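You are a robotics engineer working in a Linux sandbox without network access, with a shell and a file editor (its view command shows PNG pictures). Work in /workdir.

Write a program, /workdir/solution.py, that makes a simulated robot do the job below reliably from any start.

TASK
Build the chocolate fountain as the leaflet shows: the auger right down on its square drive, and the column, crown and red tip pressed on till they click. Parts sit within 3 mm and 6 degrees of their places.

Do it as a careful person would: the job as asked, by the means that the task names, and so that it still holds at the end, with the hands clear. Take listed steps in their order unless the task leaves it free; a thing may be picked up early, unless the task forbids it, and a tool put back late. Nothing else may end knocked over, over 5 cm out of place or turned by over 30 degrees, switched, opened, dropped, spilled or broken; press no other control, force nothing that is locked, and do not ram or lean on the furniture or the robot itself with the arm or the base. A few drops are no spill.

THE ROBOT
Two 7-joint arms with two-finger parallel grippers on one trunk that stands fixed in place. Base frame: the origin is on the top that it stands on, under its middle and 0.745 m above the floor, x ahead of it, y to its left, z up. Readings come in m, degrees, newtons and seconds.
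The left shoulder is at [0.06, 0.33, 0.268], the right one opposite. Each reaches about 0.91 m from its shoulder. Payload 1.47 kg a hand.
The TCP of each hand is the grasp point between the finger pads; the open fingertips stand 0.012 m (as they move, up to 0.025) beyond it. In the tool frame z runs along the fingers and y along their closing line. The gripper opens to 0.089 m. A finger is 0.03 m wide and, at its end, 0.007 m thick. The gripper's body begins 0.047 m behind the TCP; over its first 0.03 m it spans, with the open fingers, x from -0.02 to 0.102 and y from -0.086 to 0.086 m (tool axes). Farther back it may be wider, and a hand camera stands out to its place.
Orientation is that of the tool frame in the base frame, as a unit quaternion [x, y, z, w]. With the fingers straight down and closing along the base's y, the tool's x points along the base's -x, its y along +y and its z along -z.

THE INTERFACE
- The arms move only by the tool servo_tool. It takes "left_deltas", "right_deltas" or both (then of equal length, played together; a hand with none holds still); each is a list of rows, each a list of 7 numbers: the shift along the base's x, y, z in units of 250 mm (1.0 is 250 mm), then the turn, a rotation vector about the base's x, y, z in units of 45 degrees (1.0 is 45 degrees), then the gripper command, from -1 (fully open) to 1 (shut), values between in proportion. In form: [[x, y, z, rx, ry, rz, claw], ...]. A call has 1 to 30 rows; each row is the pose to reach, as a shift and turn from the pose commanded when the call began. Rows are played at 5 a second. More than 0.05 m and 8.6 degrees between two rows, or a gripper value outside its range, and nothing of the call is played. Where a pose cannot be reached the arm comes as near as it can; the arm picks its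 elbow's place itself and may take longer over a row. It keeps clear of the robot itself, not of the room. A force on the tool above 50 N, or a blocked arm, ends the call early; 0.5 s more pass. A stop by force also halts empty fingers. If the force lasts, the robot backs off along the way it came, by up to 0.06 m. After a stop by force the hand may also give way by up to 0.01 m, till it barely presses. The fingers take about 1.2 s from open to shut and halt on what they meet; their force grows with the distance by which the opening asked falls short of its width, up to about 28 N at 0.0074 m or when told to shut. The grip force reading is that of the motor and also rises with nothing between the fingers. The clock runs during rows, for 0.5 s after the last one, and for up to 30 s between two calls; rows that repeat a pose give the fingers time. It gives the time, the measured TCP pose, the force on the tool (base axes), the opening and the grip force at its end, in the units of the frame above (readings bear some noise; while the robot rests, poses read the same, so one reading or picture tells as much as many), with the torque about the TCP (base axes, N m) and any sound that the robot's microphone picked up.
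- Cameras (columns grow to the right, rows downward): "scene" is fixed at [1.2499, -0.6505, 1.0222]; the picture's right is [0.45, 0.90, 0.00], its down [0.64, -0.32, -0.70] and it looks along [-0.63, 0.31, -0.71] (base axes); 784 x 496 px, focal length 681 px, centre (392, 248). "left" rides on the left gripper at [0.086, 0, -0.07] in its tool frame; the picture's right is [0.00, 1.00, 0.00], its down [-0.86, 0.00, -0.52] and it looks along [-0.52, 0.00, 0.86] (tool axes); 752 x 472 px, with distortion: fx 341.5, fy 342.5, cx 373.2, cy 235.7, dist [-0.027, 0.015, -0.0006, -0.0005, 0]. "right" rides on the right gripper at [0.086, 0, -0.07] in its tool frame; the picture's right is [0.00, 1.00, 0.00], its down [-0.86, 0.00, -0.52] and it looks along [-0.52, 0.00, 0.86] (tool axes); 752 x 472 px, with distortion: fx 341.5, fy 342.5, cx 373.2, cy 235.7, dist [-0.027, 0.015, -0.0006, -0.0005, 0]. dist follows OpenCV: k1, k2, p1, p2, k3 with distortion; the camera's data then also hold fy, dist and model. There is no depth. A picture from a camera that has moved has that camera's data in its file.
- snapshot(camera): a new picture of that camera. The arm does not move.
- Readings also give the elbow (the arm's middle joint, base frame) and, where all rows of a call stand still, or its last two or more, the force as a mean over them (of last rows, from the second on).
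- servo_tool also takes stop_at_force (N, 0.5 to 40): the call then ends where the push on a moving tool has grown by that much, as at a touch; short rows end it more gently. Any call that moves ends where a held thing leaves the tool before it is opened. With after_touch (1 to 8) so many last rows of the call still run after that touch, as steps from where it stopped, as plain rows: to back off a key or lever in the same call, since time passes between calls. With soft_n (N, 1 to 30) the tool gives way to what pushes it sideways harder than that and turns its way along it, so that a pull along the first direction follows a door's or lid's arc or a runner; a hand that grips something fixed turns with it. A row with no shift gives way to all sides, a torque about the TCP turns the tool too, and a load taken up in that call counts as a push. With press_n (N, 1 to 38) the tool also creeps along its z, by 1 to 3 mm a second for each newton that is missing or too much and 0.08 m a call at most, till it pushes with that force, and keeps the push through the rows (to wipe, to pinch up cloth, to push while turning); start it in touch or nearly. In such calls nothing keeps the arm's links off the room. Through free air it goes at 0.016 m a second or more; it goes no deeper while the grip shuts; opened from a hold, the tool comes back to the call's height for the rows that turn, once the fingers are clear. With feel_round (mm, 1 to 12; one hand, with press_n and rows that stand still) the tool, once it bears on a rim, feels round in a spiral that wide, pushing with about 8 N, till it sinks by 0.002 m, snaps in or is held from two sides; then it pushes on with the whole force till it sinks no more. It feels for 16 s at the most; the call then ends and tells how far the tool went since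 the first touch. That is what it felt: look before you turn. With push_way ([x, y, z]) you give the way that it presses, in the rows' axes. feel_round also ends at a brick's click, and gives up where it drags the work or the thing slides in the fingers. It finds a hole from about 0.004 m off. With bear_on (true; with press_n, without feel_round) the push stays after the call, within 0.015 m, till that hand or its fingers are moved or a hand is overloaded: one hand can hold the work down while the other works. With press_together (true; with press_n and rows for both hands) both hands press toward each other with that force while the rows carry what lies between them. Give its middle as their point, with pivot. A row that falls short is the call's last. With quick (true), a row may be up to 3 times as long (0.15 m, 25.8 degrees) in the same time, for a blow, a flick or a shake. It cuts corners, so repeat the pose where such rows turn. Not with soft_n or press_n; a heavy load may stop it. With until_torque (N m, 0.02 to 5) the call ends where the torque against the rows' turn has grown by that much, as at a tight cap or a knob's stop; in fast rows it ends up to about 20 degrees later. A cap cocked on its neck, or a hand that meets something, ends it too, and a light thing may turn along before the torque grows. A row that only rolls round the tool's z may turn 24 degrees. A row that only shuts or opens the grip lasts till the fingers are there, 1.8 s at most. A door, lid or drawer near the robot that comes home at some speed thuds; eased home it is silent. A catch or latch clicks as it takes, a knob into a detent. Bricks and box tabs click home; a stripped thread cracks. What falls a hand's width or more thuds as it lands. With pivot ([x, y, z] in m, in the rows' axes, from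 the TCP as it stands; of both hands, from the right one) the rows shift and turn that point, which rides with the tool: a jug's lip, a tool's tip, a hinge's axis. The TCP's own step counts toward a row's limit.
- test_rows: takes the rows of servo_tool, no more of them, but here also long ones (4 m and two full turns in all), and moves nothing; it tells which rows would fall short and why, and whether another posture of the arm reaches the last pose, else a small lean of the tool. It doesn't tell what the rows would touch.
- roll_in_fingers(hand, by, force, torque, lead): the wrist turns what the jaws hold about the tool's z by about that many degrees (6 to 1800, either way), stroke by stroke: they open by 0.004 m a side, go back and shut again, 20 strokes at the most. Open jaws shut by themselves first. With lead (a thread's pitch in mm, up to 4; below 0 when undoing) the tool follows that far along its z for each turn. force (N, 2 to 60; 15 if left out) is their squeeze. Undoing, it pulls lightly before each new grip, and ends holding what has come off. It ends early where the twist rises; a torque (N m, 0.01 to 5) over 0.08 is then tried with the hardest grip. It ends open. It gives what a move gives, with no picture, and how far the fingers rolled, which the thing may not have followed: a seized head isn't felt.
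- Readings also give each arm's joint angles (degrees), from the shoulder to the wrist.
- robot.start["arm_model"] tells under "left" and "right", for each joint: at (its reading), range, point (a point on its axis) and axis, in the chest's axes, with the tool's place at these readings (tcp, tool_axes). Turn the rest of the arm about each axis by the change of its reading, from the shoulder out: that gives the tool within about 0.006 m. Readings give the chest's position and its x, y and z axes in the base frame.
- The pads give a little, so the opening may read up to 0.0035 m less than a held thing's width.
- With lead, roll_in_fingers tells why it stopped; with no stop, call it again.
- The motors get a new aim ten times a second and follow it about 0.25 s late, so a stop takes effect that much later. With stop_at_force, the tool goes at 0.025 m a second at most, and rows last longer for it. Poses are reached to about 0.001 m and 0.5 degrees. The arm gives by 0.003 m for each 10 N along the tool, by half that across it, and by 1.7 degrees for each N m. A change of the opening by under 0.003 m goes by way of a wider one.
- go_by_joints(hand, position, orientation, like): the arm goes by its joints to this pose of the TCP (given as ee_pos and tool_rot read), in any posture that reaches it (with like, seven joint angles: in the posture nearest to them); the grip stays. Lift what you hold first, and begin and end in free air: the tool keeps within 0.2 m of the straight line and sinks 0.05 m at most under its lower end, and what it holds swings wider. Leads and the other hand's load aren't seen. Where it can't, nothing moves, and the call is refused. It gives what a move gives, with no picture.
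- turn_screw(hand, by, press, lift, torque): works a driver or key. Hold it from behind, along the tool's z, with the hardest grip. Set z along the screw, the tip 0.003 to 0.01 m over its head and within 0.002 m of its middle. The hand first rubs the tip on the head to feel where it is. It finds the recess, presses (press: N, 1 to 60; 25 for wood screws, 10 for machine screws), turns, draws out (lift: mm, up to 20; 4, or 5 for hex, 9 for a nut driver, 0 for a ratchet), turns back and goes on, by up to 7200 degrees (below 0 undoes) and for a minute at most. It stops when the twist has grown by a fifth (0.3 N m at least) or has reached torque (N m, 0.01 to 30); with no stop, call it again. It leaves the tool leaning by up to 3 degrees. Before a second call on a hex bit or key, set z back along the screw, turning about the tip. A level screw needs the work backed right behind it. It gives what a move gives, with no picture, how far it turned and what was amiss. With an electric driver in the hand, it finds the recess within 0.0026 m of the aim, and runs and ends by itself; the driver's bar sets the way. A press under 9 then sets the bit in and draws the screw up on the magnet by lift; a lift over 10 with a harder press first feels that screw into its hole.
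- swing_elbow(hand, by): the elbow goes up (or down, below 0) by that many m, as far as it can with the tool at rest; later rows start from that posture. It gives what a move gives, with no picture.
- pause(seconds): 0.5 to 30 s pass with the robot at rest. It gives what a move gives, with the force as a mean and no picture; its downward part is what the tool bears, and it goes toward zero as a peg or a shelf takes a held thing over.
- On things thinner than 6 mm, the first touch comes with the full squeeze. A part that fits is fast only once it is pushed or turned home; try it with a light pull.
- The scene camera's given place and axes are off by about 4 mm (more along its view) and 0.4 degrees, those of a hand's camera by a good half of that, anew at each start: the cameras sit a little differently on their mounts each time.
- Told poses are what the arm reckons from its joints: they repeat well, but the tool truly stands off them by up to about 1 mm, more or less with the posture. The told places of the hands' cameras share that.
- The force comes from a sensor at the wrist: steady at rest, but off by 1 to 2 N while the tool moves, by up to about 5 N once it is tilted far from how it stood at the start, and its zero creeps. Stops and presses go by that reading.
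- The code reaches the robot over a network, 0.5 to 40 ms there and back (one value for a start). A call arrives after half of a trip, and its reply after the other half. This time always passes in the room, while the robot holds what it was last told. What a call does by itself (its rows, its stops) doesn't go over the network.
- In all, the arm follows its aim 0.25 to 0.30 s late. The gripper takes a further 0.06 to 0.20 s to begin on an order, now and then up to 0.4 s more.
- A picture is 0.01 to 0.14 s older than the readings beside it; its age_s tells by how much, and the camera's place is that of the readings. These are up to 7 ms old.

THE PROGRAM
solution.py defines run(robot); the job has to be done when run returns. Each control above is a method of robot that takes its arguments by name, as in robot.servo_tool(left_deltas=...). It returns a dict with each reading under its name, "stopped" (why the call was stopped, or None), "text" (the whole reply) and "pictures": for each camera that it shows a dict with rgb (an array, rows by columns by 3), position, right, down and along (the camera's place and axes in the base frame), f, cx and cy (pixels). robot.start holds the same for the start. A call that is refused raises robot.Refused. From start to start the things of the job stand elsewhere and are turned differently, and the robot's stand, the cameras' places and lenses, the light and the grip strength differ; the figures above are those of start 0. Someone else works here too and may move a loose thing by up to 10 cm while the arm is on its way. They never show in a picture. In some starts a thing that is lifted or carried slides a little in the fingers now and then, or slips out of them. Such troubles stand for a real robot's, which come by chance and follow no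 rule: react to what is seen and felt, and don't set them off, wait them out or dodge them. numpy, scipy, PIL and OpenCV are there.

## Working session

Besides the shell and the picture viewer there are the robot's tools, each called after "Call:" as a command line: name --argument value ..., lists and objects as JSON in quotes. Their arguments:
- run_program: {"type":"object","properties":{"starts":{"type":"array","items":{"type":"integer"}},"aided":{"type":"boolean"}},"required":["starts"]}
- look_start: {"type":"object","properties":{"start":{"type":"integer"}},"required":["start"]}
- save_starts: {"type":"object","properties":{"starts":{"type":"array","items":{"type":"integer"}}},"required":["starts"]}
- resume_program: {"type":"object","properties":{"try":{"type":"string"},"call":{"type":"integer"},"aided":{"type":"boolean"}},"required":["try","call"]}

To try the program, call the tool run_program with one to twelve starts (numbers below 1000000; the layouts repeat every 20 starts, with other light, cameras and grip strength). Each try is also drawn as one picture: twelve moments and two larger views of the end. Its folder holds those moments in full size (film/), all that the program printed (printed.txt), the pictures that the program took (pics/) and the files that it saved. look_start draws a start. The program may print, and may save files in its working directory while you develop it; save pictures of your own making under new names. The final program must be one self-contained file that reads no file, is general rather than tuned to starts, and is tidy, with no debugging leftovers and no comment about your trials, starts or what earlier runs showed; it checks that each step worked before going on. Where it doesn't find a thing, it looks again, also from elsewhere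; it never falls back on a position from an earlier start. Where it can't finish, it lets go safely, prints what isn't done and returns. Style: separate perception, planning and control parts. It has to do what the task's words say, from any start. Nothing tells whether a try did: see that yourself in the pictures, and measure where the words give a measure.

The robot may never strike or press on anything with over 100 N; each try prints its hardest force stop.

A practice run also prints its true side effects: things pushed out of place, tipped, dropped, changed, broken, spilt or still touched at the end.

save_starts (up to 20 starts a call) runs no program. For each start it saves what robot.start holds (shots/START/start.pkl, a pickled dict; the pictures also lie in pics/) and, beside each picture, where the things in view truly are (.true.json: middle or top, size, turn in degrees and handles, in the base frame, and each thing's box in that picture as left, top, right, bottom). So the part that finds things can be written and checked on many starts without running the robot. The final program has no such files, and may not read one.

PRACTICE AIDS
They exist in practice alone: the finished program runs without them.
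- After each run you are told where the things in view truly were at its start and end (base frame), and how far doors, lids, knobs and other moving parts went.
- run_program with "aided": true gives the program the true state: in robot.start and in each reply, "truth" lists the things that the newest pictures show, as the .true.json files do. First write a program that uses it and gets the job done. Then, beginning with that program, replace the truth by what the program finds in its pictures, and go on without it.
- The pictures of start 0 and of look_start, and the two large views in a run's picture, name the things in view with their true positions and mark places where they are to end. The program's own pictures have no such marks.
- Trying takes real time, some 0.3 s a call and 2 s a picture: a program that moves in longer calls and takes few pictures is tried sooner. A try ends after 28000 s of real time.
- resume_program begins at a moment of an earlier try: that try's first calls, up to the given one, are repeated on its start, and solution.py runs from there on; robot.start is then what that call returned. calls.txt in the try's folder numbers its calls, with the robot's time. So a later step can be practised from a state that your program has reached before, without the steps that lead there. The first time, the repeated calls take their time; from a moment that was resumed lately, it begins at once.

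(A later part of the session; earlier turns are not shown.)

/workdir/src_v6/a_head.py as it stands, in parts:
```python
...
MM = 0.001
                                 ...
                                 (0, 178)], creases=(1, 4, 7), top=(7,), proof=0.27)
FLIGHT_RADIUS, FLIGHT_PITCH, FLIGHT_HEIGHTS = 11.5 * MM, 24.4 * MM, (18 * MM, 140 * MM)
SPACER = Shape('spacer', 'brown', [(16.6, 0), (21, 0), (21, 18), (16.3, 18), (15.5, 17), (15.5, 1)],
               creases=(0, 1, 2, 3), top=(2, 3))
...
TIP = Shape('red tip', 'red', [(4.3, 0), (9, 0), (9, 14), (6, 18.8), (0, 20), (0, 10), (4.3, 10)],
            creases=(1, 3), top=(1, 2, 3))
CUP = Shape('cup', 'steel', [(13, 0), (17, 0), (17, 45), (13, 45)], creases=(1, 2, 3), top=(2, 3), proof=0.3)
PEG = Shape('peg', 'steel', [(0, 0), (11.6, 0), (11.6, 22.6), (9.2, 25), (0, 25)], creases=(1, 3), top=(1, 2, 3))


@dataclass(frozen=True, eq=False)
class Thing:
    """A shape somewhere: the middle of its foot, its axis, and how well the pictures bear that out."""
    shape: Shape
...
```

```bash
cd /workdir; cat src/c_planning.py
```

```text
# ======================================================================================================
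# Planning
# ======================================================================================================

@dataclass(frozen=True)
class Hold:
    """How a kind of part is gripped.

    width: between the fingers; band: the heights between which the part is that wide; gap: what the fingers open
    beyond that; height: of the pads' lowest corner over the foot; pitches: leans of the hand with which the part can
    be put on the fountain, the best first.
    """
    width: float
    band: tuple
    gap: float
    height: float
    pitches: tuple


RING_PITCHES = (42, 45)
HOLDS = {COLUMN: Hold(30 * MM, (60 * MM, 158 * MM), 20 * MM, 138 * MM, (10, 0, 18, -10)),
         AUGER: Hold(12 * MM, (149 * MM, 168 * MM), 26 * MM, 149 * MM, (10, 0, 20, 30)),
         SPACER: Hold(42 * MM, (0, 18 * MM), 20 * MM, 4 * MM, RING_PITCHES),
         LARGE_TIER: Hold(42 * MM, (14 * MM, 26 * MM), 20 * MM, 16 * MM, RING_PITCHES),
         MEDIUM_TIER: Hold(42 * MM, (14 * MM, 26 * MM), 20 * MM, 16 * MM, RING_PITCHES),
         SMALL_TIER: Hold(42 * MM, (14 * MM, 26 * MM), 20 * MM, 16 * MM, RING_PITCHES),
         CROWN: Hold(56 * MM, (15 * MM, 18 * MM), 20 * MM, 6 * MM, (0, 15, -15, 30)),
         TIP: Hold(18 * MM, (0, 14 * MM), 20 * MM, 6.5 * MM, (0, 15, -15, 30))}
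LET_GO = 10 * MM
ANY_PITCH = (0, 15, -15, 30, -30, 42, -42, 52, -52, 62)


@dataclass(frozen=True)
class Step:
    """A step of the leaflet: the part, and how high above the bowl's foot its own foot sits and first meets."""
    shape: Shape
    seat: float
    entry: float
    clicks: bool = False


STEPS = [Step(COLUMN, 54 * MM, 74 * MM, clicks=True), Step(AUGER, 54 * MM, 216 * MM),
         Step(SPACER, 74 * MM, 216 * MM), Step(LARGE_TIER, 92 * MM, 216 * MM),
         Step(SPACER, 118 * MM, 216 * MM), Step(MEDIUM_TIER, 136 * MM, 216 * MM),
         Step(SPACER, 162 * MM, 216 * MM), Step(SMALL_TIER, 180 * MM, 216 * MM),
         Step(CROWN, 208 * MM, 216 * MM, clicks=True), Step(TIP, 222 * MM, 232 * MM, clicks=True)]

SHOULDER = np.array([0.06, -0.33, 0.268])
HOME = Pose(np.array([0.33, -0.36, 0.38]), attitude(100, 0))
HIGH_UP = np.array([0.46, -0.36, 0.46])
TURNING_PLACES = [(0.36, -0.36), (0.36, -0.15), (0.62, -0.40)]
PARKED = np.array([0.27, 0.26, 0.42])
POSTS = [(SHOULDER[:2], 0.075, 0.2), ((0.05, 0.0), 0.06, 0.9), (PARKED[:2], 0.14, 0.9)]


def posture(poses, swerve=0.0):
    """For each pose: the joint angles, elbow and wrist of the arm with its elbow up, and how much reach is left.

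    With a swerve of 1 the elbow lies in the plane of the tool instead, where it tends to go at full stretch.
    """
    upper, fore, upper_bend, fore_bend = 0.2977, 0.3512, np.radians(10.16), np.radians(12.75)
    at, axes = np.array([pose.at for pose in poses]), np.array([pose.axes for pose in poses])
    x, z = axes[..., 0], axes[..., 2]
    forearm = unit((at - SHOULDER) * [1, 1, 0])

    def square_to(a, b):
        return unit(a - b * (a * b).sum(-1, keepdims=True))

    def signed(a, b, about):
        return np.degrees(np.arctan2((np.cross(a, b) * about).sum(1), (a * b).sum(1)))

    for _ in range(8):
        offset = square_to(forearm, z)
        wrist = at - 0.247 * z - 0.076 * offset
        line, span = unit(wrist - SHOULDER), np.linalg.norm(wrist - SHOULDER, axis=1, keepdims=True)
        bulge = unit((1 - swerve) * square_to(UP, line) - swerve * square_to(z, line))
        at_shoulder, at_wrist = (np.arccos(np.clip((a * a + span ** 2 - b * b) / (2 * a * span), -1, 1))
                                 for a, b in ((upper, fore), (fore, upper)))
        forearm = line * np.cos(at_wrist + fore_bend) - bulge * np.sin(at_wrist + fore_bend)
    elbow = SHOULDER + upper * (line * np.cos(at_shoulder) + bulge * np.sin(at_shoulder))
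    lift = np.degrees(np.arccos(line[:, 2:]) - at_shoulder - upper_bend)
    joints = np.c_[heading_of(line), lift, 0 * lift, np.degrees(at_shoulder + at_wrist + upper_bend + fore_bend),
                   signed(np.cross(bulge, line), np.cross(forearm, z), forearm),
                   np.degrees(np.arccos((forearm * z).sum(1).clip(-1, 1))), signed(offset, x, z)]
    return joints, elbow, wrist, np.minimum(0.643 - span[:, 0], np.linalg.norm((wrist - SHOULDER)[:, :2], axis=1) - 0.10)


def leeways(poses, roll=None):
    """For each pose: how far the arm is from each of its limits, in degrees (3 mm of reach count as one).

    Given the last joint's present angle, the poses count as a way that the arm goes in one piece.
    """
    low, high = np.array([-150, -105, -175, 0, -150, 15, -162]), np.array([120, 105, 175, 175, 150, 160, 162])
    joints, _, _, reach = posture(poses)
    if roll is not None:
        joints[:, 6] = np.unwrap(np.r_[roll, joints[:, 6]], period=360)[1:]
    return np.c_[np.minimum(joints - low, high - joints), reach / (3 * MM)]


@lru_cache(maxsize=None)
def hand_points(opening, spacing):
    """Points on the fingers, the gripper's body and the camera, in the tool's frame."""
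    bodies = [(corners[::2], corners[1] - corners[0]) for corners in finger_links(opening)]
    for outline, half in (([(-20, -47), (20, -47), (32, -80), (35, -125), (-35, -125), (-32, -80)], 50),
                          ([(-32, -80), (-56, -80), (-56, -117), (-32, -117)], 18),
                          ([(76, -76), (96, -64), (106, -83), (86, -95), (35, -120), (35, -100)], 45)):
        bodies.append(([(x * MM, -half * MM, z * MM) for x, z in outline], np.array([0, 2 * half * MM, 0])))
    return np.vstack([along_outline(outline, spacing) + share * depth for outline, depth in bodies
                      for share in np.linspace(0, 1, int(length(depth) / spacing) + 2)])


@dataclass(frozen=True)
class World:
    """What is known of the table: the bowl, how many steps are done, what else stands about, and what was not there."""
    board: Board = Board((0, 0), 0, (0, 0))
    leaflet: Leaflet = Leaflet((9, 9), 0)
    base: Thing = None
    done: int = 0
    loose: tuple = ()
    fixed: tuple = ()
    missed: tuple = ()

    def seated(self, step):
        return Thing(step.shape, self.base.point(step.seat), self.base.axis)

    @cached_property
    def fountain(self):
        return [self.base, *map(self.seated, STEPS[:self.done])] if self.base else []

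    @property
    def things(self):
        return [*self.fountain, *self.loose, *self.fixed]

    def without(self, thing):
        return replace(self, loose=tuple(other for other in self.loose if other is not thing))

    def with_loose(self, thing):
        return replace(self, loose=(*self.loose, thing))

    def distance(self, points, things):
        """From each point to the nearest of these things, the leaflet and the robot's own parts, up to FAR."""
        nearest = self.leaflet.beyond(points)
        for centre, radius, height in POSTS:
            beside = np.linalg.norm(points[..., :2] - centre, axis=-1) - radius
            nearest = np.minimum(nearest, np.maximum(beside, points[..., 2] - height))
        return np.minimum(nearest, distance_from(things, points))

    def arm_room(self, poses):
        """For each pose: the arm's least distance from all things."""
        _, elbow, wrist, reach = posture(poses)
        neck, top = (np.array([pose.at - back * pose.axes[:, 2] for pose in poses]) for back in (0.15, 0.26))
        _, other_elbow, other_wrist, _ = posture(poses, np.interp(reach, [0.02, 0.10], [1, 0])[:, None])
        centres = np.concatenate([np.linspace(a, b, n, axis=1) for a, b, n in
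                                  ((neck, top, 5), (top, wrist, 3), (wrist, elbow, 12), (other_wrist, other_elbow, 12))], 1)
        radii = np.r_[np.full(5, 0.045), np.full(3, 0.055), np.tile(np.linspace(0.06, 0.07, 12), 2)]
        return (np.minimum(self.distance(centres, self.things), self.board.above(centres)) - radii).min(1)


def carried(points, poses):
    return np.array([pose.outward(points) for pose in poses])


def subdivide(poses, step, angle):
    """The poses, with more put between them so that no step or turn is greater than this."""
    fine = [poses[0]]
    for a, b in zip(poses, poses[1:]):
        swing = Rotation.from_matrix(b.axes @ a.axes.T).as_rotvec()
        count = int(max(length(b.at - a.at) / step, np.degrees(length(swing)) / angle) - 1e-6) + 1
        fine += [Pose(a.at + (b.at - a.at) * k / count, turn(swing * k / count) @ a.axes) for k in range(1, count + 1)]
    return fine


@dataclass(frozen=True)
class Approach:
    """A pose at a thing, the pose from which the hand goes straight there, and the fingers' opening.

    slack: the least room on that way beyond the usual margins; merit: from 0 to 2, where there is plenty.
    """
    pose: Pose
    hover: Pose
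    opening: float
    slack: float
    merit: float


def approach(world, pose, hover, opening, close_by):
    """Judges the way from hover to pose, on which the hand may pass the things close_by narrowly."""
    poses = subdivide([hover, pose], 0.02, 8)
    comfort, room = leeways(poses).min(), world.arm_room(poses).min()
    points = carried(hand_points(round(opening, 3), 9 * MM), poses)
    clear = world.distance(points, [thing for thing in world.things if thing not in close_by]).min()
    narrow = min(distance_from(close_by, points).min(), world.board.above(points).min())
    slack = min(comfort * 2 * MM, room - 8 * MM, clear - 3.5 * MM, 2 * (narrow - 1.4 * MM))
    merit = min(clear / 0.02, 1) + 0.6 * min(comfort / 25, 1) + 0.4 * min(room / 0.025, 1)
    return Approach(pose, hover, opening, slack, merit)


def best_first(ways, least_slack=0.0):
    return sorted((way for way in ways if way.slack >= least_slack), key=lambda way: -way.merit)


def grip_pose(thing, heading, pitch):
    """The tool's pose for gripping the thing as usual; the angles count as if the thing stood upright."""
    hold, axes, side = HOLDS[thing.shape], attitude(heading, pitch), 1 if pitch >= 0 else -1
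    corner = UP * hold.height - side * level(heading) * 15 * MM * max(1 - abs(pitch) / 50, 0.16)
    upright = Pose(thing.foot + corner - axes @ [side * 15 * MM, 0, fingertip(hold.width)], axes)
    return upright.turned(turn_onto(UP, thing.axis), thing.foot)


HEADINGS = np.arange(0, 360, 15)


def grips(world, thing, pitches):
    """The ways to grip a loose thing with these pitches, from above or along the fingers, the best first."""
    hold, found = HOLDS[thing.shape], []
    for rank, pitch in enumerate(pitches if thing.tilt < FALLEN else ()):
        poses = [grip_pose(thing, heading, pitch) for heading in HEADINGS]
        for pose, comfort, room in zip(poses, leeways(poses).min(1), world.arm_room(poses)):
            for cost, gap, way in ((0, hold.gap, UP), (0.2, hold.gap / 2, UP), (0.3, hold.gap / 2, -pose.axes[:, 2])):
                if comfort < 0 or room < 0:
                    break
                grip = approach(world, pose, pose.shifted(0.06 * way), hold.width + gap, [thing])
                found.append(replace(grip, merit=grip.merit - cost - 0.08 * rank))
                if grip.slack > 6 * MM:
                    break
        found = best_first(found)
        if found and found[0].merit > 1.7:
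            break
    return found


def judge_odd_grips(world, thing, values):
    """Tool places and axes for rows of (lean x, lean y, side, skew, height, aside, depth), and marks for them.

    The fingers lean so, close across the thing's axis but for the skew, and meet it at that height with that
    spot of the pads. The mark counts the room, the length of contact, and how well the thing could be stood up.
    """
    shape, hold, end = thing.shape, HOLDS[thing.shape], fingertip(HOLDS[thing.shape].width)
    z = unit(np.c_[values[:, :2], -np.ones(len(values))])
    y = unit(np.cross(z, thing.axis)) * np.sign(values[:, 2:3])
    y = unit(y + values[:, 3:4] * np.cross(z, y))
    axes = np.stack([np.cross(y, z), y, z], 2)
    at = thing.point(values[:, 4:5]) - values[:, 5:6] * axes[..., 0] - (end - values[:, 6:7]) * z
    band = (thing.point(np.arange(*hold.band, 0.5 * MM)[:, None]) - at[:, None]) @ axes
    contact = 0.5 * MM * ((np.abs(band[..., 0]) < 13.5 * MM) & (np.abs(band[..., 2] - end + 0.02) < 18.5 * MM)).sum(1)
    firmness = np.minimum(contact / min(9 * MM, np.ptp(hold.band)), 1)
    closed = at[:, None] + np.vstack(finger_links(hold.width)) @ axes.transpose(0, 2, 1)
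    drop = (3 * MM - ((closed - thing.foot) @ thing.axis).min(1)).clip(0)
    pitch = np.degrees(np.arctan2(-axes[..., 0] @ thing.axis, -z @ thing.axis))
    lean = np.maximum(pitch - 47, -66 - pitch).clip(0)
    risk = drop / (15 * MM) + lean / max(shape.topples_at, 30) + 0.2 * (pitch > max(hold.pitches) + 8)
    marks = np.where(firmness > 0.2, firmness - risk - 4 * np.abs(values[:, 4] - shape.height / 2), -np.inf)
    poses = [Pose(*pair) for pair in zip(at, axes)]
    slack = np.minimum(leeways(poses).min(1) * 2 * MM, 2 * (world.board.above(closed).min(1) - 1.4 * MM))
    likely = np.argsort(-marks - slack.clip(max=0) / (5 * MM))[:1000]
    marks[np.isin(np.arange(len(marks)), likely, invert=True)] = -np.inf
    for some in np.array_split(likely, 5):
        points = carried(hand_points(round(hold.width + hold.gap / 2, 3), 12 * MM), [poses[k] for k in some])
        clear = world.distance(points, world.without(thing).things).min(1)
        narrow = np.minimum(distance_from([thing], points), world.board.above(points)).min(1)
        room = world.arm_room([poses[k] for k in some])
        slack[some] = np.min([slack[some], room - 8 * MM, clear - 3.5 * MM, 2 * (narrow - 1.4 * MM)], 0)
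    return at, axes, marks + np.interp(slack / MM, [-100, -2, 0.5, 5], [-100, -0.6, 0, 0.5])


def odd_grips(world, thing):
    """Ways to grip a thing that has fallen or is hemmed in, the best first: many random ones climb to their best."""
    hold, random, found = HOLDS[thing.shape], np.random.default_rng(0), []
    low, high = np.transpose([(-2, 2), (-2, 2), (-1, 1), (-0.12, 0.12), hold.band, (-13 * MM, 13 * MM), (2 * MM, 25 * MM)])
    for way_up in (thing, thing.upturned()) if thing.shape is SPACER else (thing,):
        here = world.without(thing).with_loose(way_up)
        values = random.uniform(low, high, (12000, 7))
        values[:, :2] *= random.random((len(values), 1)) ** 0.7
        for step in (0.1, 0.07, 0.05, 0.03, 0.02, 0.02):
            best = values[peaks(judge_odd_grips(here, way_up, values)[2], values[:, :3] * [1, 1, 0.2], 0.15, 24)]
            values = best[:, None] + random.normal(size=(len(best), 25, 7)) * np.linspace(0, step, 25)[:, None] * (high - low)
            values = values.reshape(-1, 7).clip(low, high)
        at, axes, marks = judge_odd_grips(here, way_up, values)
        for k in peaks(marks, values[:, :3] * [1, 1, 0.2], 0.15, 12):
            pose = Pose(at[k], axes[k])
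            ways = [approach(here, pose, pose.shifted(0.06 * way), hold.width + gap, [way_up])
                    for gap, way in ((hold.gap, UP), (hold.gap / 2, UP), (hold.gap / 2, -pose.axes[:, 2]))]
            way = max(ways, key=lambda way: min(way.slack, 3 * MM))
            found.append(replace(way, merit=marks[k] + 0.1 * way.merit - 1))
    return best_first(found, least_slack=-4.5 * MM)


def any_grips(world, thing):
    return grips(world, thing, ANY_PITCH) or odd_grips(world, thing)


def pitch_of(held):
    """The hand's pitch at which the held thing stands upright."""
    return np.degrees(np.arctan2(-held.axis[0], -held.axis[2]))


def bring(held, goal, axes):
    """The tool's pose, as near these axes as may be, that brings a held thing (in the tool's frame) to the goal."""
    axes = turn_onto(axes @ held.axis, goal.axis) @ axes
    return Pose(goal.foot - axes @ held.foot, axes)


def placings(world, held, goal, rise, headings=HEADINGS, close_by=()):
    """The ways to lower a held thing to the goal from this much higher and to let go there, the best first."""
    poses = [bring(held, goal, attitude(heading, pitch_of(held))) for heading in headings]
    return best_first(approach(world, pose, pose.shifted(rise * UP), HOLDS[held.shape].width + LET_GO, close_by)
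                      for pose, comfort in zip(poses, leeways(poses).min(1)) if comfort >= 0)


def nudges(shape, axes):
    """Shifts with which to try one after another if a held part meets an edge, mostly along the pads."""
    sideways, step = unit(axes[:, 1] * [1, 1, 0]), {TIP: 1, AUGER: 4}.get(shape, 1.5) * MM
    steps = np.array([(0, 0), (0, 0), (-1, 0), (1, 0), (0, 1), (0, -1), (-2, 0), (2, 0)])
    return step * steps @ [np.cross(sideways, UP), sideways]


def release_height(world, held):
    """How high above the bowl's foot the held part is let go: at its seat, unless the fingers can't go so low."""
    step = STEPS[world.done]
    if step.shape is not AUGER:
        return step.seat
    pads = np.vstack(finger_links(HOLDS[AUGER].width)[:2])
    return max(step.seat, step.entry + 3 * MM - ((pads - held.foot) @ held.axis).min())


def fittings(world, held, headings=HEADINGS):
    """The ways to put the held part on the fountain, from just above all that stands there."""
    steepest = 100 if held.shape is AUGER else max(HOLDS[held.shape].pitches) + 8
    if held.shape is not STEPS[world.done].shape or pitch_of(held) > steepest:
        return []
    top = max(thing.foot[2] + thing.shape.height for thing in world.fountain)
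    goal = Thing(held.shape, world.base.point(release_height(world, held)), world.base.axis)
    return placings(world, held, goal, top + 14 * MM - goal.foot[2], headings, world.fountain[1:])


def touches(world, opening, height):
    """The ways to bring upright fingertips down to this height on the fountain's axis."""
    poses = [Pose(world.base.point(height + fingertip(opening)), attitude(heading, 0)) for heading in HEADINGS]
    judged = [approach(world, pose.shifted(0.012 * UP), pose.shifted(0.03 * UP), opening, world.fountain) for pose in poses]
    return best_first(replace(way, pose=pose) for way, pose in zip(judged, poses))


def world_at(world, thing):
    """The world as it will be when this loose part's turn comes, at the latest."""
    turn_of = {step.shape: number for number, step in enumerate(STEPS)}
    later = [other for other in world.loose if turn_of[other.shape] > turn_of[thing.shape]]
    return replace(world, done=max(turn_of[thing.shape], world.done), loose=(thing, *later))


def barred_later(world):
    """A loose part that is easier to grip now than it will be with the column in the way, and its grips."""
    for thing in world.loose:
        if thing.shape not in (COLUMN, AUGER):
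            later = max((grip.merit for grip in grips(world_at(world, thing), thing, ANY_PITCH)), default=0)
            options = any_grips(world, thing) if later < 1 else []
            if options and options[0].merit > later + 0.2:
                return thing, options
    return None, []


def next_pick(world):
    """The loose part for the next step and its grips. Failing good ones for putting it on, any will do to move it."""
    shape = STEPS[world.done].shape
    parts = [thing for thing in world.loose if thing.shape is shape]
    offers = [(thing, grips(world, thing, HOLDS[shape].pitches), 0.5) for thing in parts]
    if not any(options and options[0].merit > 1 for _, options, _ in offers):
        offers += [(thing, grips(world, thing, ANY_PITCH), 0) for thing in parts]
    if not any(options for _, options, _ in offers):
        offers += [(thing, odd_grips(world, thing), 0) for thing in parts]
    return max((offer for offer in offers if offer[1]), key=lambda offer: offer[1][0].merit + offer[2],
               default=(None, []))[:2]


def as_let_go(held):
    """Where the held part will stand, in the tool's frame, if it is let go as upright and as low as the hand allows."""
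    shape, skin, hand = held.shape, skin_points(held), hand_points(HOLDS[held.shape].width, 9 * MM)
    offers = []
    for lean in np.arange(0, 180, 2):
        up = turn([0, -np.copysign(np.radians(lean), pitch_of(held)), 0]) @ held.axis
        lowest = (skin @ up).min()
        floor = min(lowest, (hand @ up).min() - 3 * MM, -0.26 * up[2] - 0.07)
        risk = min(lean / shape.topples_at, 1.5) + (lowest - floor) / (15 * MM)
        offers.append((risk, Thing(shape, held.middle - up * (held.middle @ up - floor), up)))
    return min(offers, key=lambda offer: offer[0])[1]


def free_spots(world, held, near):
    """Ways to stand the held part on the board where it can be gripped well when its turn comes, the best first."""
    shape, places = held.shape, ground_grid(*WORKSPACE, 0.025).reshape(-1, 3) + UP * Board.HEIGHT
    if shape is AUGER:
        return [way for cup in world.fixed if cup.shape is CUP
                for way in placings(world, held, Thing(AUGER, cup.foot), CUP.height + 12 * MM)]
    places = places[world.board.beyond(places)[0] < -shape.foot_radius - 0.012]
    gap = np.min([np.linalg.norm((places - thing.middle)[:, :2], axis=1) - thing.shape.radius
                  for thing in world.things], 0) - shape.radius
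    marks = np.where(gap > 0.008, gap.clip(0, 0.05) - 0.04 * np.linalg.norm(places - near, axis=1), -np.inf)
    found = []
    for k in peaks(marks, places, 0.03, 40):
        thing = Thing(shape, places[k])
        ways = placings(world, held, thing, 0.04)[:3]
        again = grips(world_at(world, thing), thing, HOLDS[shape].pitches) if ways else []
        found += [replace(way, merit=way.merit + (again[0].merit if again else -1)) for way in ways]
        if any(way.merit > 3.5 for way in found):
            break
    return best_first(found)


def glide(stances, step=0.02, angle=8):
    """Poses along (x, y, z, heading, pitch, roll) waypoints, no more than this step and angle apart."""
    fine = [stances[0]]
    for a, b in zip(stances, stances[1:]):
        count = int(np.ceil(max(length(b[:3] - a[:3]) / step, length(b[3:] - a[3:]) / angle) - 0.01))
        fine += list(np.linspace(a, b, count + 1)[1:])
    fine = np.array(fine)
    axes = Rotation.from_euler('ZYX', fine[:, 3:] * [1, -1, 1], degrees=True).as_matrix() @ FINGERS_DOWN
    return [Pose(stance[:3], frame) for stance, frame in zip(fine, axes)]


def passable(world, poses, roll, points, margin):
    """Whether the arm can go along the poses with these points clear by the margin; near the ends less will do.

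    The wrist has to stay well bent on the way, since a nearly straight one may flip over.
    """
    leeway = leeways(poses, roll)
    needed = np.min([leeway[0], leeway[-1], [0, 0, 0, 0, 0, 14, 0, 0]], 0) - 3
    if (leeway < needed).any() or leeway[-1].min() < -3:
        return False
    swept = carried(points, poses)
    clear = np.minimum(world.distance(swept, world.things), world.board.above(swept)).min(1)
    gone = np.r_[0, np.cumsum(np.linalg.norm(np.diff(swept, axis=0), axis=2).max(1))]
    for needed, values in ((margin, clear), (0.6 * margin, world.arm_room(poses))):
        near_ends = np.minimum(values[0] + 0.1 * (gone - 0.06).clip(0), values[-1] + 0.1 * (gone[-1] - gone - 0.06).clip(0))
        if (values < np.minimum(needed, near_ends - 3 * MM)).any():
            return False
    return True


def effort(stances):
    """About how many rows the way along these waypoints takes."""
    steps = np.diff(stances, axis=0)
    return (np.maximum(np.linalg.norm(steps[:, :3], axis=1) / 0.02, np.linalg.norm(steps[:, 3:], axis=1) / 7) + 2).sum()


def route(world, start, goal, roll, points, margin):
    """Poses along a short clear way to the goal: a plain one, or else one with its corners moved. None if there is none."""
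    a, b = (np.r_[pose.at, attitude_angles(pose.axes)] for pose in (start, goal))
    swing, low = (b[3] - a[3] + 180) % 360 - 180, max(a[2], b[2])
    options = []
    for turning in (swing, swing - np.copysign(360, swing)):
        b = np.r_[b[:3], a[3] + turning, b[4:]]
        for z in np.arange(low, max(low, 0.42) + 0.04, 0.04):
            up, down = (np.r_[end[:2], z, end[3:]] for end in (a, b))
            options += [[a, up, down, b], [a, (up + b) / 2 + np.r_[0, 0, z - b[2], 0, 0, 0] / 2, b]]
            for place in TURNING_PLACES:
                first, second = (np.r_[place, z, end[3:]] for end in (a, b))
                options += [[a, up, (first + second) / 2, down, b], [a, up, first, second, down, b],
                            [a, first, second, b]]
    options, random = sorted(options, key=effort), np.random.default_rng(0)
    options += [[a, *(stances[1:-1] + random.normal(size=(len(stances) - 2, 6)) * [0.05, 0.05, 0.01, 20, 10, 0]), stances[-1]]
                for stances in options for _ in range(2)]
    for stances in options:
        if passable(world, glide(stances), roll, points, margin):
            return [pose for p, q in zip(stances, stances[1:]) if length(p - q) > 1e-4 for pose in glide([p, q], 0.04)]
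    return None


def legs(world, poses):
    """A way, cut into short legs where the stretched arm passes something narrowly."""
    tight = np.flatnonzero((world.arm_room(poses) < 0.045) & (posture(poses)[3] < 0.08))
    cuts = sorted({0, *(tight // 3 * 3), len(poses)})
    return [poses[a:b] for a, b in zip(cuts, cuts[1:])]


def camera_at(place, heading, pitch):
    axes = attitude(heading, pitch)
    return Pose(np.array(place) - axes @ CAMERA, axes)


ROUNDS_OF_LOOKS = [
    [camera_at((0.64, -0.13, 0.40), 180, -12), camera_at((0.70, -0.42, 0.38), 100, -8),
     camera_at((0.50, -0.43, 0.33), 90, 22), camera_at((0.26, -0.36, 0.40), 70, 0),
     camera_at((0.36, -0.12, 0.40), 100, -28)],
    [camera_at((0.36, -0.16, 0.39), 200, -20), camera_at((0.42, -0.14, 0.36), 270, -10),
     camera_at((0.68, -0.14, 0.36), 270, -10), camera_at((0.62, -0.30, 0.38), 45, 5),
     camera_at((0.42, -0.34, 0.38), 150, -15)]]
```

```bash
cd /workdir; cat src/d_control.py
```

```text
# ======================================================================================================
# Control
# ======================================================================================================

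class Setback(Exception):
    """Something went otherwise than planned, and the table has to be looked over again."""


class Unfinished(Exception):
    """The job can't be finished."""


STIFFNESS = np.array([5000.0, 5000.0, 2000.0])


class Arm:
    """One arm: its latest readings, and its moves, which all count from the pose last read."""

    def __init__(self, robot, hand):
        self.robot, self.hand, self.claw, self.clicks = robot, hand, -1.0, 0
        self.note(robot.start)

    def note(self, reply):
        at, quaternion, self.force, self.joints, self.elbow, self.opening = (
            np.array(reply[f'{self.hand}_{name}'])
            for name in ('ee_pos', 'tool_rot', 'force', 'joint angles', 'elbow', 'grip_width'))
        self.pose = Pose(at, Rotation.from_quat(quaternion).as_matrix())
        self.clicks += 'snap' in str(reply.get('heard'))

    def play(self, poses, **options):
        """Goes through the poses, one to a row, and tells whether it came to the end of them."""
        while poses:
            poses = subdivide([self.pose, *poses], 0.047, 8.3)[1:]
            rows = [[*((pose.at - self.pose.at) / 0.25),
                     *(Rotation.from_matrix(pose.axes @ self.pose.axes.T).as_rotvec(degrees=True) / 45), self.claw]
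                    for pose in poses[:30]]
            reply = self.robot.servo_tool(**{f'{self.hand}_deltas': np.array(rows).tolist()}, **options)
            self.note(reply)
            if reply['stopped']:
                if 'left the tool' in reply['stopped']:
                    self.note(self.robot.pause(seconds=1))
                return False
            poses = poses[30:]
        return True

    def move(self, pose, step=0.02):
        """Goes straight to the pose and comes to rest."""
        return self.play([*subdivide([self.pose, pose], step, 6)[1:], pose])

    def feel(self, pose, force, slow_for=0.0):
        """Goes straight toward the pose till something pushes back with this force, creeping over the last part."""
        way = pose.at - self.pose.at
        creep_from = pose.shifted(-unit(way) * min(slow_for, length(way)))
        poses = subdivide([self.pose, creep_from], 6 * MM, 4)[1:] + subdivide([creep_from, pose], 1.5 * MM, 4)[1:]
        return self.play(poses, stop_at_force=force)

    def press(self, depth):
        """Presses down on what is home within this depth, harder if there is no click. Tells whether there was one."""
        clicks, deepest = self.clicks, self.pose.shifted(-(max(depth, 0) + 9 * MM) * UP)
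        for force in (10, 14):
            self.feel(deepest, force, slow_for=1.0)
            if self.clicks > clicks:
                break
        return self.clicks > clicks

    def back_off(self, poses):
        """Goes back a little along a way on which it was stopped."""
        reached = np.argmin([length(pose.at - self.pose.at) + 0.1 * length(pose.axes - self.pose.axes) for pose in poses])
        self.play(poses[:reached][::-1][:2])

    def set_opening(self, opening):
        self.claw = float(np.clip(1 - 2 * opening / OPEN, -1, 1))
        self.play([self.pose])

    def ease_off(self, free):
        """Gives way till the force is about the one read in free air."""
        for _ in range(2):
            push = self.force - free
            if length(push) > 3.5:
                self.move(self.pose.shifted(0.85 * push / STIFFNESS))

    def raise_elbow(self):
        """Brings the arm back toward the upright plane that the plans count on."""
        if posture([self.pose])[1][0, 2] - self.elbow[2] > 0.012:
            self.note(self.robot.swing_elbow(hand=self.hand, by=0.3))

    @property
    def flipped(self):
        return self.joints[5] < 0

    def unflip(self):
        """Goes by its joints to the posture that the plans count on. The hand swings wide."""
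        pose = Pose(HIGH_UP, attitude(180, 0))
        with suppress(self.robot.Refused):
            self.note(self.robot.go_by_joints(hand=self.hand, position=pose.at.tolist(), like=posture([pose])[0][0].tolist(),
                                              orientation=Rotation.from_matrix(pose.axes).as_quat().tolist()))


def park_left_arm(robot):
    """Takes the left hand out of the way, keeping the turn of its wrist."""
    arm, shoulder = Arm(robot, 'left'), SHOULDER * [1, -1, 1]
    swing = heading_of(PARKED - shoulder) - heading_of(arm.pose.at - shoulder)
    arm.play([arm.pose.shifted(0.04 * UP), Pose(PARKED, turn(np.radians(swing) * UP) @ arm.pose.axes)])


class Job:
    """Builds the fountain step by step, looking and feeling before it goes on."""

    def __init__(self, robot):
        self.robot, self.arm, self.mount, self.world = robot, Arm(robot, 'right'), Mount(), World()
        self.held = None        # the part in the fingers, in the tool's frame
        self.way_out = None     # while the hand is down at something: the pose from which it came
        self.auger_heading = 0.0

    # ---- looking ----

    def look(self):
        picture = self.robot.snapshot(camera='right')['pictures']['right']
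        return View(picture, self.arm.pose, float(self.arm.opening), self.mount)

    def survey(self):
        """Looks the table over from several sides, and from further ones while a part is missing or in doubt."""
        parts = still_missing([step.shape for step in STEPS[self.world.done:]], filter(None, [self.held]))
        views, found, in_place = [], None, False
        for poses in ROUNDS_OF_LOOKS:
            views += [self.look() for pose in poses if self.travel(pose, OPEN)]
            base = find_base(views, self.mount) if views else None
            if base and base.support > BASE.proof:
                world = self.world if self.world.base else World(*find_ground(views, base))
                self.world = replace(world, base=settled(base))
                found, in_place = take_stock(parts, views, replace(self.world, loose=()))
                if len(still_missing(parts, [thing for thing in found if is_sure(thing, self.world)])) == in_place:
                    break
        if found is None:
            raise Setback('the bowl is not to be seen')
        base, *found = calibrate([self.world.base, *found], views, self.mount)
        self.world = replace(self.world, base=base, loose=tuple(thing for thing in found if thing.shape in HOLDS),
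                             fixed=self.world.fixed + tuple(thing for thing in found if thing.shape not in HOLDS))
        if in_place:
            self.secure(clicked=False)

    def sight(self, thing, spread):
        """Looks at a loose thing from near by and notes where it truly is, unless other things hide it."""
        view, rest = self.look(), self.world.without(thing)
        if contour(thing, view, rest.things).weights.sum() < 10:
            return thing
        seen = locate(resting_belief(thing, spread), [view], rest.things)
        if seen.support < 0.9 * thing.shape.proof:
            self.world = replace(self.world, missed=(*self.world.missed, thing))
            raise Setback(f'the {thing.shape.name} is not where it was')
        seen = settled(seen)
        self.world = rest.with_loose(seen)
        return seen

    # ---- moving ----

    def check_grip(self):
        if self.held and self.arm.opening < HOLDS[self.held.shape].width - 5 * MM:
            shape, self.held = self.held.shape, None
            self.arm.set_opening(HOLDS[shape].width + LET_GO)
            raise Setback(f'the {shape.name} is not in the fingers')

    def follow(self, goal, opening, margin):
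        """Goes to the goal by a clear way, if there is one, and tells whether it is there."""
        if self.held:
            points = np.vstack([hand_points(HOLDS[self.held.shape].width, 0.02), skin_points(self.held)])
        else:
            points = hand_points(round(max(opening, float(self.arm.opening)), 2), 0.02)
        poses = route(self.world, self.arm.pose, goal, None if self.arm.flipped else self.arm.joints[6], points, margin)
        if poses is None:
            return False
        if not self.held:
            self.arm.claw = 1 - 2 * opening / OPEN
        for leg in legs(self.world, [*poses, goal]):
            arrived = self.arm.play(leg)
            self.check_grip()
            if not arrived:
                self.arm.back_off(poses)
                raise Setback('the arm was stopped on its way')
            self.arm.raise_elbow()
        return length(self.arm.pose.at - goal.at) < 5 * MM and length(self.arm.pose.axes - goal.axes) < 0.08

    def travel(self, goal, opening, margin=20 * MM):
        """The same, but a wrist that has flipped over is first put right, high above the table."""
        if self.arm.flipped:
            self.follow(Pose(HIGH_UP, attitude(attitude_angles(self.arm.pose.axes)[0], 0)), opening, margin)
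            if self.arm.pose.at[2] > HIGH_UP[2] - 0.03:
                self.arm.unflip()
                self.check_grip()
        return self.follow(goal, opening, margin)

    def hover(self, ways):
        """Goes to where the best of these ways begins that the hand can get to, with little turning if it may."""
        ways = sorted(ways, key=lambda way: -way.merit - 0.02 * np.trace(way.hover.axes.T @ self.arm.pose.axes))
        for margin in (20 * MM, 6 * MM):
            for way in ways[:10]:
                if self.travel(way.hover, way.opening, margin):
                    self.way_out = way.hover
                    return way
        raise Setback('the hand finds no way there')

    def come_out(self):
        """Goes back up the way it came down; an empty hand also draws back a little."""
        if self.way_out:
            rise = max(self.way_out.at[2] - self.arm.pose.at[2], 0)
            aside = (self.way_out.at - self.arm.pose.at) * [1, 1, 0]
            self.arm.move(self.arm.pose.shifted(rise * UP + aside * (length(aside) > 0.015)))
            self.way_out = None
        self.check_grip()

    def let_go(self):
        thing, self.held = self.held.outward(self.arm.pose), None
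        self.arm.set_opening(HOLDS[thing.shape].width + LET_GO)
        return thing

    # ---- taking and setting down ----

    def take(self, thing, ways):
        """Grips a loose part and lifts it."""
        grip = self.hover(ways)
        planned = thing
        for spread in (5 * MM, 2.5 * MM):
            thing = self.sight(thing, spread)
            if length(thing.middle - planned.middle) > 8 * MM or angle_between(thing.axis, planned.axis) > 8:
                return self.come_out()
            pose = grip.pose.turned(turn_onto(planned.axis, thing.axis), planned.middle).shifted(thing.middle - planned.middle)
            if length(pose.at - self.arm.pose.at) > 0.02:
                self.arm.move(Pose(pose.at + grip.hover.at - grip.pose.at, pose.axes))
            if length(pose.at - self.arm.pose.at) > 1 * MM and not self.arm.feel(pose, 5):
                if length(pose.at - self.arm.pose.at) > 6 * MM:
                    raise Setback(f'the hand met something on its way to the {thing.shape.name}')
                break
        self.arm.set_opening(0)
        held, self.world = thing.inward(self.arm.pose), replace(self.world.without(thing), missed=())
        self.held = centred(held.upturned() if held.shape is SPACER and held.axis[2] > 0 else held)
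        self.auger_heading = attitude_angles(self.arm.pose.axes)[0]
        self.check_grip()
        if self.arm.opening > HOLDS[thing.shape].width + 5 * MM:
            self.let_go()
            raise Setback(f'the fingers closed on something wider than the {thing.shape.name}')
        self.come_out()

    def set_down(self):
        """Stands the held part on a free spot of the board, or the auger in its cup."""
        standing = as_let_go(self.held)
        way = self.hover(free_spots(self.world, standing, self.arm.pose.at))
        goal = standing.outward(way.pose)
        for tried, nudge in enumerate(nudges(AUGER, way.pose.axes) if goal.shape is AUGER else [0]):
            if tried:
                self.arm.feel(Pose(np.r_[self.arm.pose.at[:2], way.hover.at[2]], self.arm.pose.axes), 6)
            self.held = find_in_hand(self.held, self.look(), self.world.things)
            pose = bring(as_let_go(self.held), goal.shifted(nudge), way.pose.axes)
            self.arm.move(Pose(pose.at + way.hover.at - way.pose.at, pose.axes))
            free = self.arm.force
            self.arm.feel(pose.shifted(-5 * MM * UP), 3, slow_for=9 * MM)
            self.check_grip()
            early = self.arm.pose.at[2] - pose.at[2]
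            if early < 0.02:
                break
        self.arm.ease_off(free)
        self.let_go()
        self.world = self.world.with_loose(goal)
        self.come_out()
        if early > 5 * MM:
            raise Setback(f'the {goal.shape.name} came to rest sooner than it should')

    # ---- building ----

    def line_up(self, height, nudge):
        """Looks at the held part and the fountain together, and brings the part over its place at this height."""
        view, world = self.look(), self.world
        self.held = find_in_hand(self.held, view, world.things)
        others = [self.held.outward(view.tool), *world.loose, *world.fixed]
        shift, sureness = find_fountain(world.fountain, view, others)
        if sureness < 0.25:
            raise Setback('the fountain is not where it was')
        self.world = world = replace(world, base=world.base.shifted(shift * [1, 1, 0]))
        place = world.base.point(height)
        if self.held.shape is TIP:
            auger = world.seated(STEPS[1])
            stub = locate(Belief(auger, (0.5 * MM, 0.5 * MM, 0.3 * MM), 0.4), [view], [*world.fountain[2:], *others])
            place[:2] = stub.point(AUGER.height)[:2]
        self.arm.move(bring(self.held, Thing(self.held.shape, place + nudge), self.arm.pose.axes))
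        self.check_grip()

    def height_of_held(self):
        return self.held.outward(self.arm.pose).foot[2] - self.world.base.foot[2]

    def lower(self, height, force, free, slow_for=0.0):
        """Lowers the held part to this height, giving way sideways where it is guided. Tells if it got there."""
        for _ in range(4):
            before = self.height_of_held()
            self.arm.feel(self.arm.pose.shifted((height - before) * UP), force, slow_for)
            self.check_grip()
            sideways = (self.arm.force - free) * [1, 1, 0]
            if length(sideways) > 2:
                self.arm.move(self.arm.pose.shifted(sideways / STIFFNESS))
            if self.height_of_held() < height + 1.5 * MM:
                return True
            if self.height_of_held() > before - 1 * MM:
                break
        return False

    def go_home(self, step):
        """Takes the held part from just above the fountain toward its seat. Tells whether it is on and whether it clicked."""
        free, clicks = self.arm.force, self.arm.clicks
        inside = max(step.entry - 10 * MM, step.seat + 4 * MM)
        on = self.lower(inside, 4, free, slow_for=step.entry + 3 * MM - inside)
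        if step.shape is TIP or (on and step.clicks):
            on = self.arm.press(self.height_of_held() - step.seat) or self.height_of_held() < step.entry - 2.5 * MM
        elif on and step.shape is AUGER:
            self.lower(release_height(self.world, self.held), 4, free)
        elif on:
            if not self.lower(step.seat + 4 * MM, 5, free):
                self.arm.set_opening(HOLDS[step.shape].width - 2 * MM)
                self.lower(step.seat + 4 * MM, 9, free)
            self.arm.feel(self.arm.pose.shifted(-9 * MM * UP), 3, slow_for=9 * MM)
        self.arm.ease_off(free)
        self.check_grip()
        return on, self.arm.clicks > clicks and self.height_of_held() < step.seat + 2.5 * MM

    def put_on(self, ways):
        """Puts the held part on the fountain, trying round about its place if it meets an edge.

        A part that has caught on is never pulled off, since that would drag the fountain or lift the auger.
        """
        step = STEPS[self.world.done]
        above = step.entry + (4 if step.shape is TIP else 14) * MM
        self.hover(ways)
        for nudge in nudges(step.shape, self.arm.pose.axes):
            self.line_up(min(self.height_of_held(), step.entry + 14 * MM), nudge)
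            on, clicked = self.go_home(step)
            if on or not self.arm.feel(self.arm.pose.shifted((above - self.height_of_held()) * UP), 6):
                break
        else:
            if step.shape is not TIP:
                raise Setback(f'the {step.shape.name} does not go on')
            self.lower(step.seat, 3, self.arm.force)
        self.check_grip()
        short = self.height_of_held() - step.seat
        self.let_go()
        if step.shape is not AUGER:
            if short > 4 * MM and not step.clicks:
                self.arm.feel(self.arm.pose.shifted(-short * UP), 5)
            if not find_on_fountain(self.world.seated(step), [self.look()], self.world.things, 0.25):
                raise Setback(f'the {step.shape.name} does not show in its place')
        self.come_out()
        self.secure(clicked)

    def secure(self, clicked):
        """Counts the step whose part is now on the fountain as done, once that part is right home."""
        step = STEPS[self.world.done]
        self.world = replace(self.world, done=self.world.done + 1)
        try:
            if step.clicks and not clicked:
                self.press_from_above(step)
            if step.shape in (AUGER, TIP):
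                self.seat_auger(step)
        except Setback:
            self.world = replace(self.world, done=self.world.done - 1)
            raise

    def feel_top(self, step):
        """Sets the fingertips on the top of this step's part and tells how much too high it is."""
        opening = 0 if step.shape in (AUGER, TIP) else 2 * step.shape.radius - 12 * MM
        way = self.hover(touches(self.world, opening, step.seat + step.shape.height))
        self.arm.set_opening(opening)
        if self.arm.feel(way.pose.shifted(-6 * MM * UP), 3, slow_for=20 * MM):
            raise Setback(f'the {step.shape.name} is not on the fountain')
        return self.arm.pose.at[2] - way.pose.at[2]

    def press_from_above(self, step):
        high = self.feel_top(step)
        home = self.arm.press(high) or high < 2 * MM
        self.come_out()
        if not home and step.shape is not TIP:
            raise Setback(f'the {step.shape.name} does not click')

    def seat_auger(self, step):
        """Feels whether the auger is down on its drive; if not, turns it by its stub or tip till it drops."""
        for twist in (70, -70, 70, None):
            high, at_top, opening = self.feel_top(step), self.arm.pose, HOLDS[step.shape].width + 12 * MM
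            self.come_out()
            if high < 3 * MM:
                return
            if twist is None:
                raise Unfinished('the auger does not drop onto its drive')
            self.arm.set_opening(opening)
            self.arm.feel(at_top.shifted(-(8 if step.shape is AUGER else 12) * MM * UP), 5)
            self.arm.set_opening(0)
            twist *= np.sign(self.arm.joints[6]) or 1
            self.arm.play([self.arm.pose.turned(turn(np.radians(angle) * UP), self.arm.pose.at)
                           for angle in np.linspace(0, twist, 20)], press_n=4)
            self.arm.set_opening(opening)
            self.arm.move(self.arm.pose.shifted(0.04 * UP))

    # ---- the whole ----

    def act(self):
        """Does the next thing that brings the job forward."""
        if self.held:
            ways = fittings(self.world, self.held)
            if self.held.shape is AUGER:
                square = fittings(self.world, self.held, self.auger_heading + np.arange(4) * 90)
                ways += [replace(way, merit=way.merit + 2) for way in square]
            return self.put_on(ways) if ways else self.set_down()
        thing, ways = barred_later(self.world) if self.world.done == 0 else (None, [])
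        if not ways:
            thing, ways = next_pick(self.world)
        if not ways:
            raise Setback(f'no {STEPS[self.world.done].shape.name} is to be seen within reach')
        self.take(thing, ways)

    def start_afresh(self):
        """Frees the hand, if it can, and looks the table over."""
        self.come_out()
        if self.held:
            with suppress(Setback):
                self.set_down()
            self.come_out()
        self.survey()

    def build(self):
        setbacks, fresh = Counter(), False
        for _ in range(150):
            try:
                if not fresh:
                    self.start_afresh()
                if self.world.done < len(STEPS):
                    self.act()
                if self.world.done == len(STEPS):
                    return
                fresh = True
            except Setback as setback:
                print(f'Looking again: {setback}.')
                setbacks[self.world.done] += 1
                if setbacks[self.world.done] > 4:
                    raise Unfinished(setback)
                fresh = False
        raise Unfinished('it takes too many moves')

    def withdraw(self):
        """Sets down whatever is still held and takes the hand clear."""
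        for _ in range(3):
            try:
                self.come_out()
                if self.held:
                    self.set_down()
                self.travel(HOME, OPEN)
                return
            except Setback as setback:
                print(f'While withdrawing: {setback}.')


def run(robot):
    park_left_arm(robot)
    job = Job(robot)
    try:
        job.build()
    except (Unfinished, robot.Refused) as reason:
        left = ', '.join(step.shape.name for step in STEPS[job.world.done:])
        print(f'Not finished: {reason}. Still to be put on: {left or "nothing"}.')
    else:
        print('The fountain is built.')
    job.withdraw()
```

```bash
cd /workdir; python3 - <<'E'
p='src/a_head.py'
s=open(p).read()
line="FLIGHT_RADIUS, FLIGHT_PITCH, FLIGHT_HEIGHTS = 11.5 * MM, 24.4 * MM, (18 * MM, 140 * MM)\n"
s=s.replace(line,"")
anchor="creases=(1, 3), top=(1, 2, 3))\n\n\n@dataclass(frozen=True, eq=False)"
assert s.count(anchor)==1
s=s.replace(anchor,"creases=(1, 3), top=(1, 2, 3))\n\n# The helix round the auger's shaft.\n"+line+"\n\n@dataclass(frozen=True, eq=False)")
open(p,'w').write(s)
E
./build.sh final
python3 - <<'E'
import ast,re,collections
s=open('/workdir/solution.py').read()
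t=ast.parse(s)
names=[]
for n in ast.walk(t):
    if isinstance(n,(ast.FunctionDef,ast.ClassDef)): names.append(n.name)
for n in t.body:
    if isinstance(n,ast.Assign):
        for x in ast.walk(n.targets[0]):
            if isinstance(x,ast.Name): names.append(x.id)
    if isinstance(n,(ast.Import,ast.ImportFrom)):
        names+= [a.asname or a.name for a in n.names]
for n in set(names):
    c=len(re.findall(r'\b'+n+r'\b',s))
    if c<2: print('unused?',n)
print(max(len(l) for l in s.splitlines()))
print([l for l in s.splitlines() if re.search(r'open\(|pickle|truth|imwrite|print\(',l)])
E
tail -20 solution.py; cp solution.py tmp/final_v7.py; cp -r src src_v7
```

```text
2070 solution.py
unused? run
128
["                print(f'Looking again: {setback}.')", "                print(f'While withdrawing: {setback}.')", '        print(f\'Not finished: {reason}. Still to be put on: {left or "nothing"}.\')', "        print('The fountain is built.')"]
                self.come_out()
                if self.held:
                    self.set_down()
                self.travel(HOME, OPEN)
                return
            except Setback as setback:
                print(f'While withdrawing: {setback}.')


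def run(robot):
    park_left_arm(robot)
    job = Job(robot)
    try:
        job.build()
    except (Unfinished, robot.Refused) as reason:
        left = ', '.join(step.shape.name for step in STEPS[job.world.done:])
        print(f'Not finished: {reason}. Still to be put on: {left or "nothing"}.')
    else:
        print('The fountain is built.')
    job.withdraw()
```

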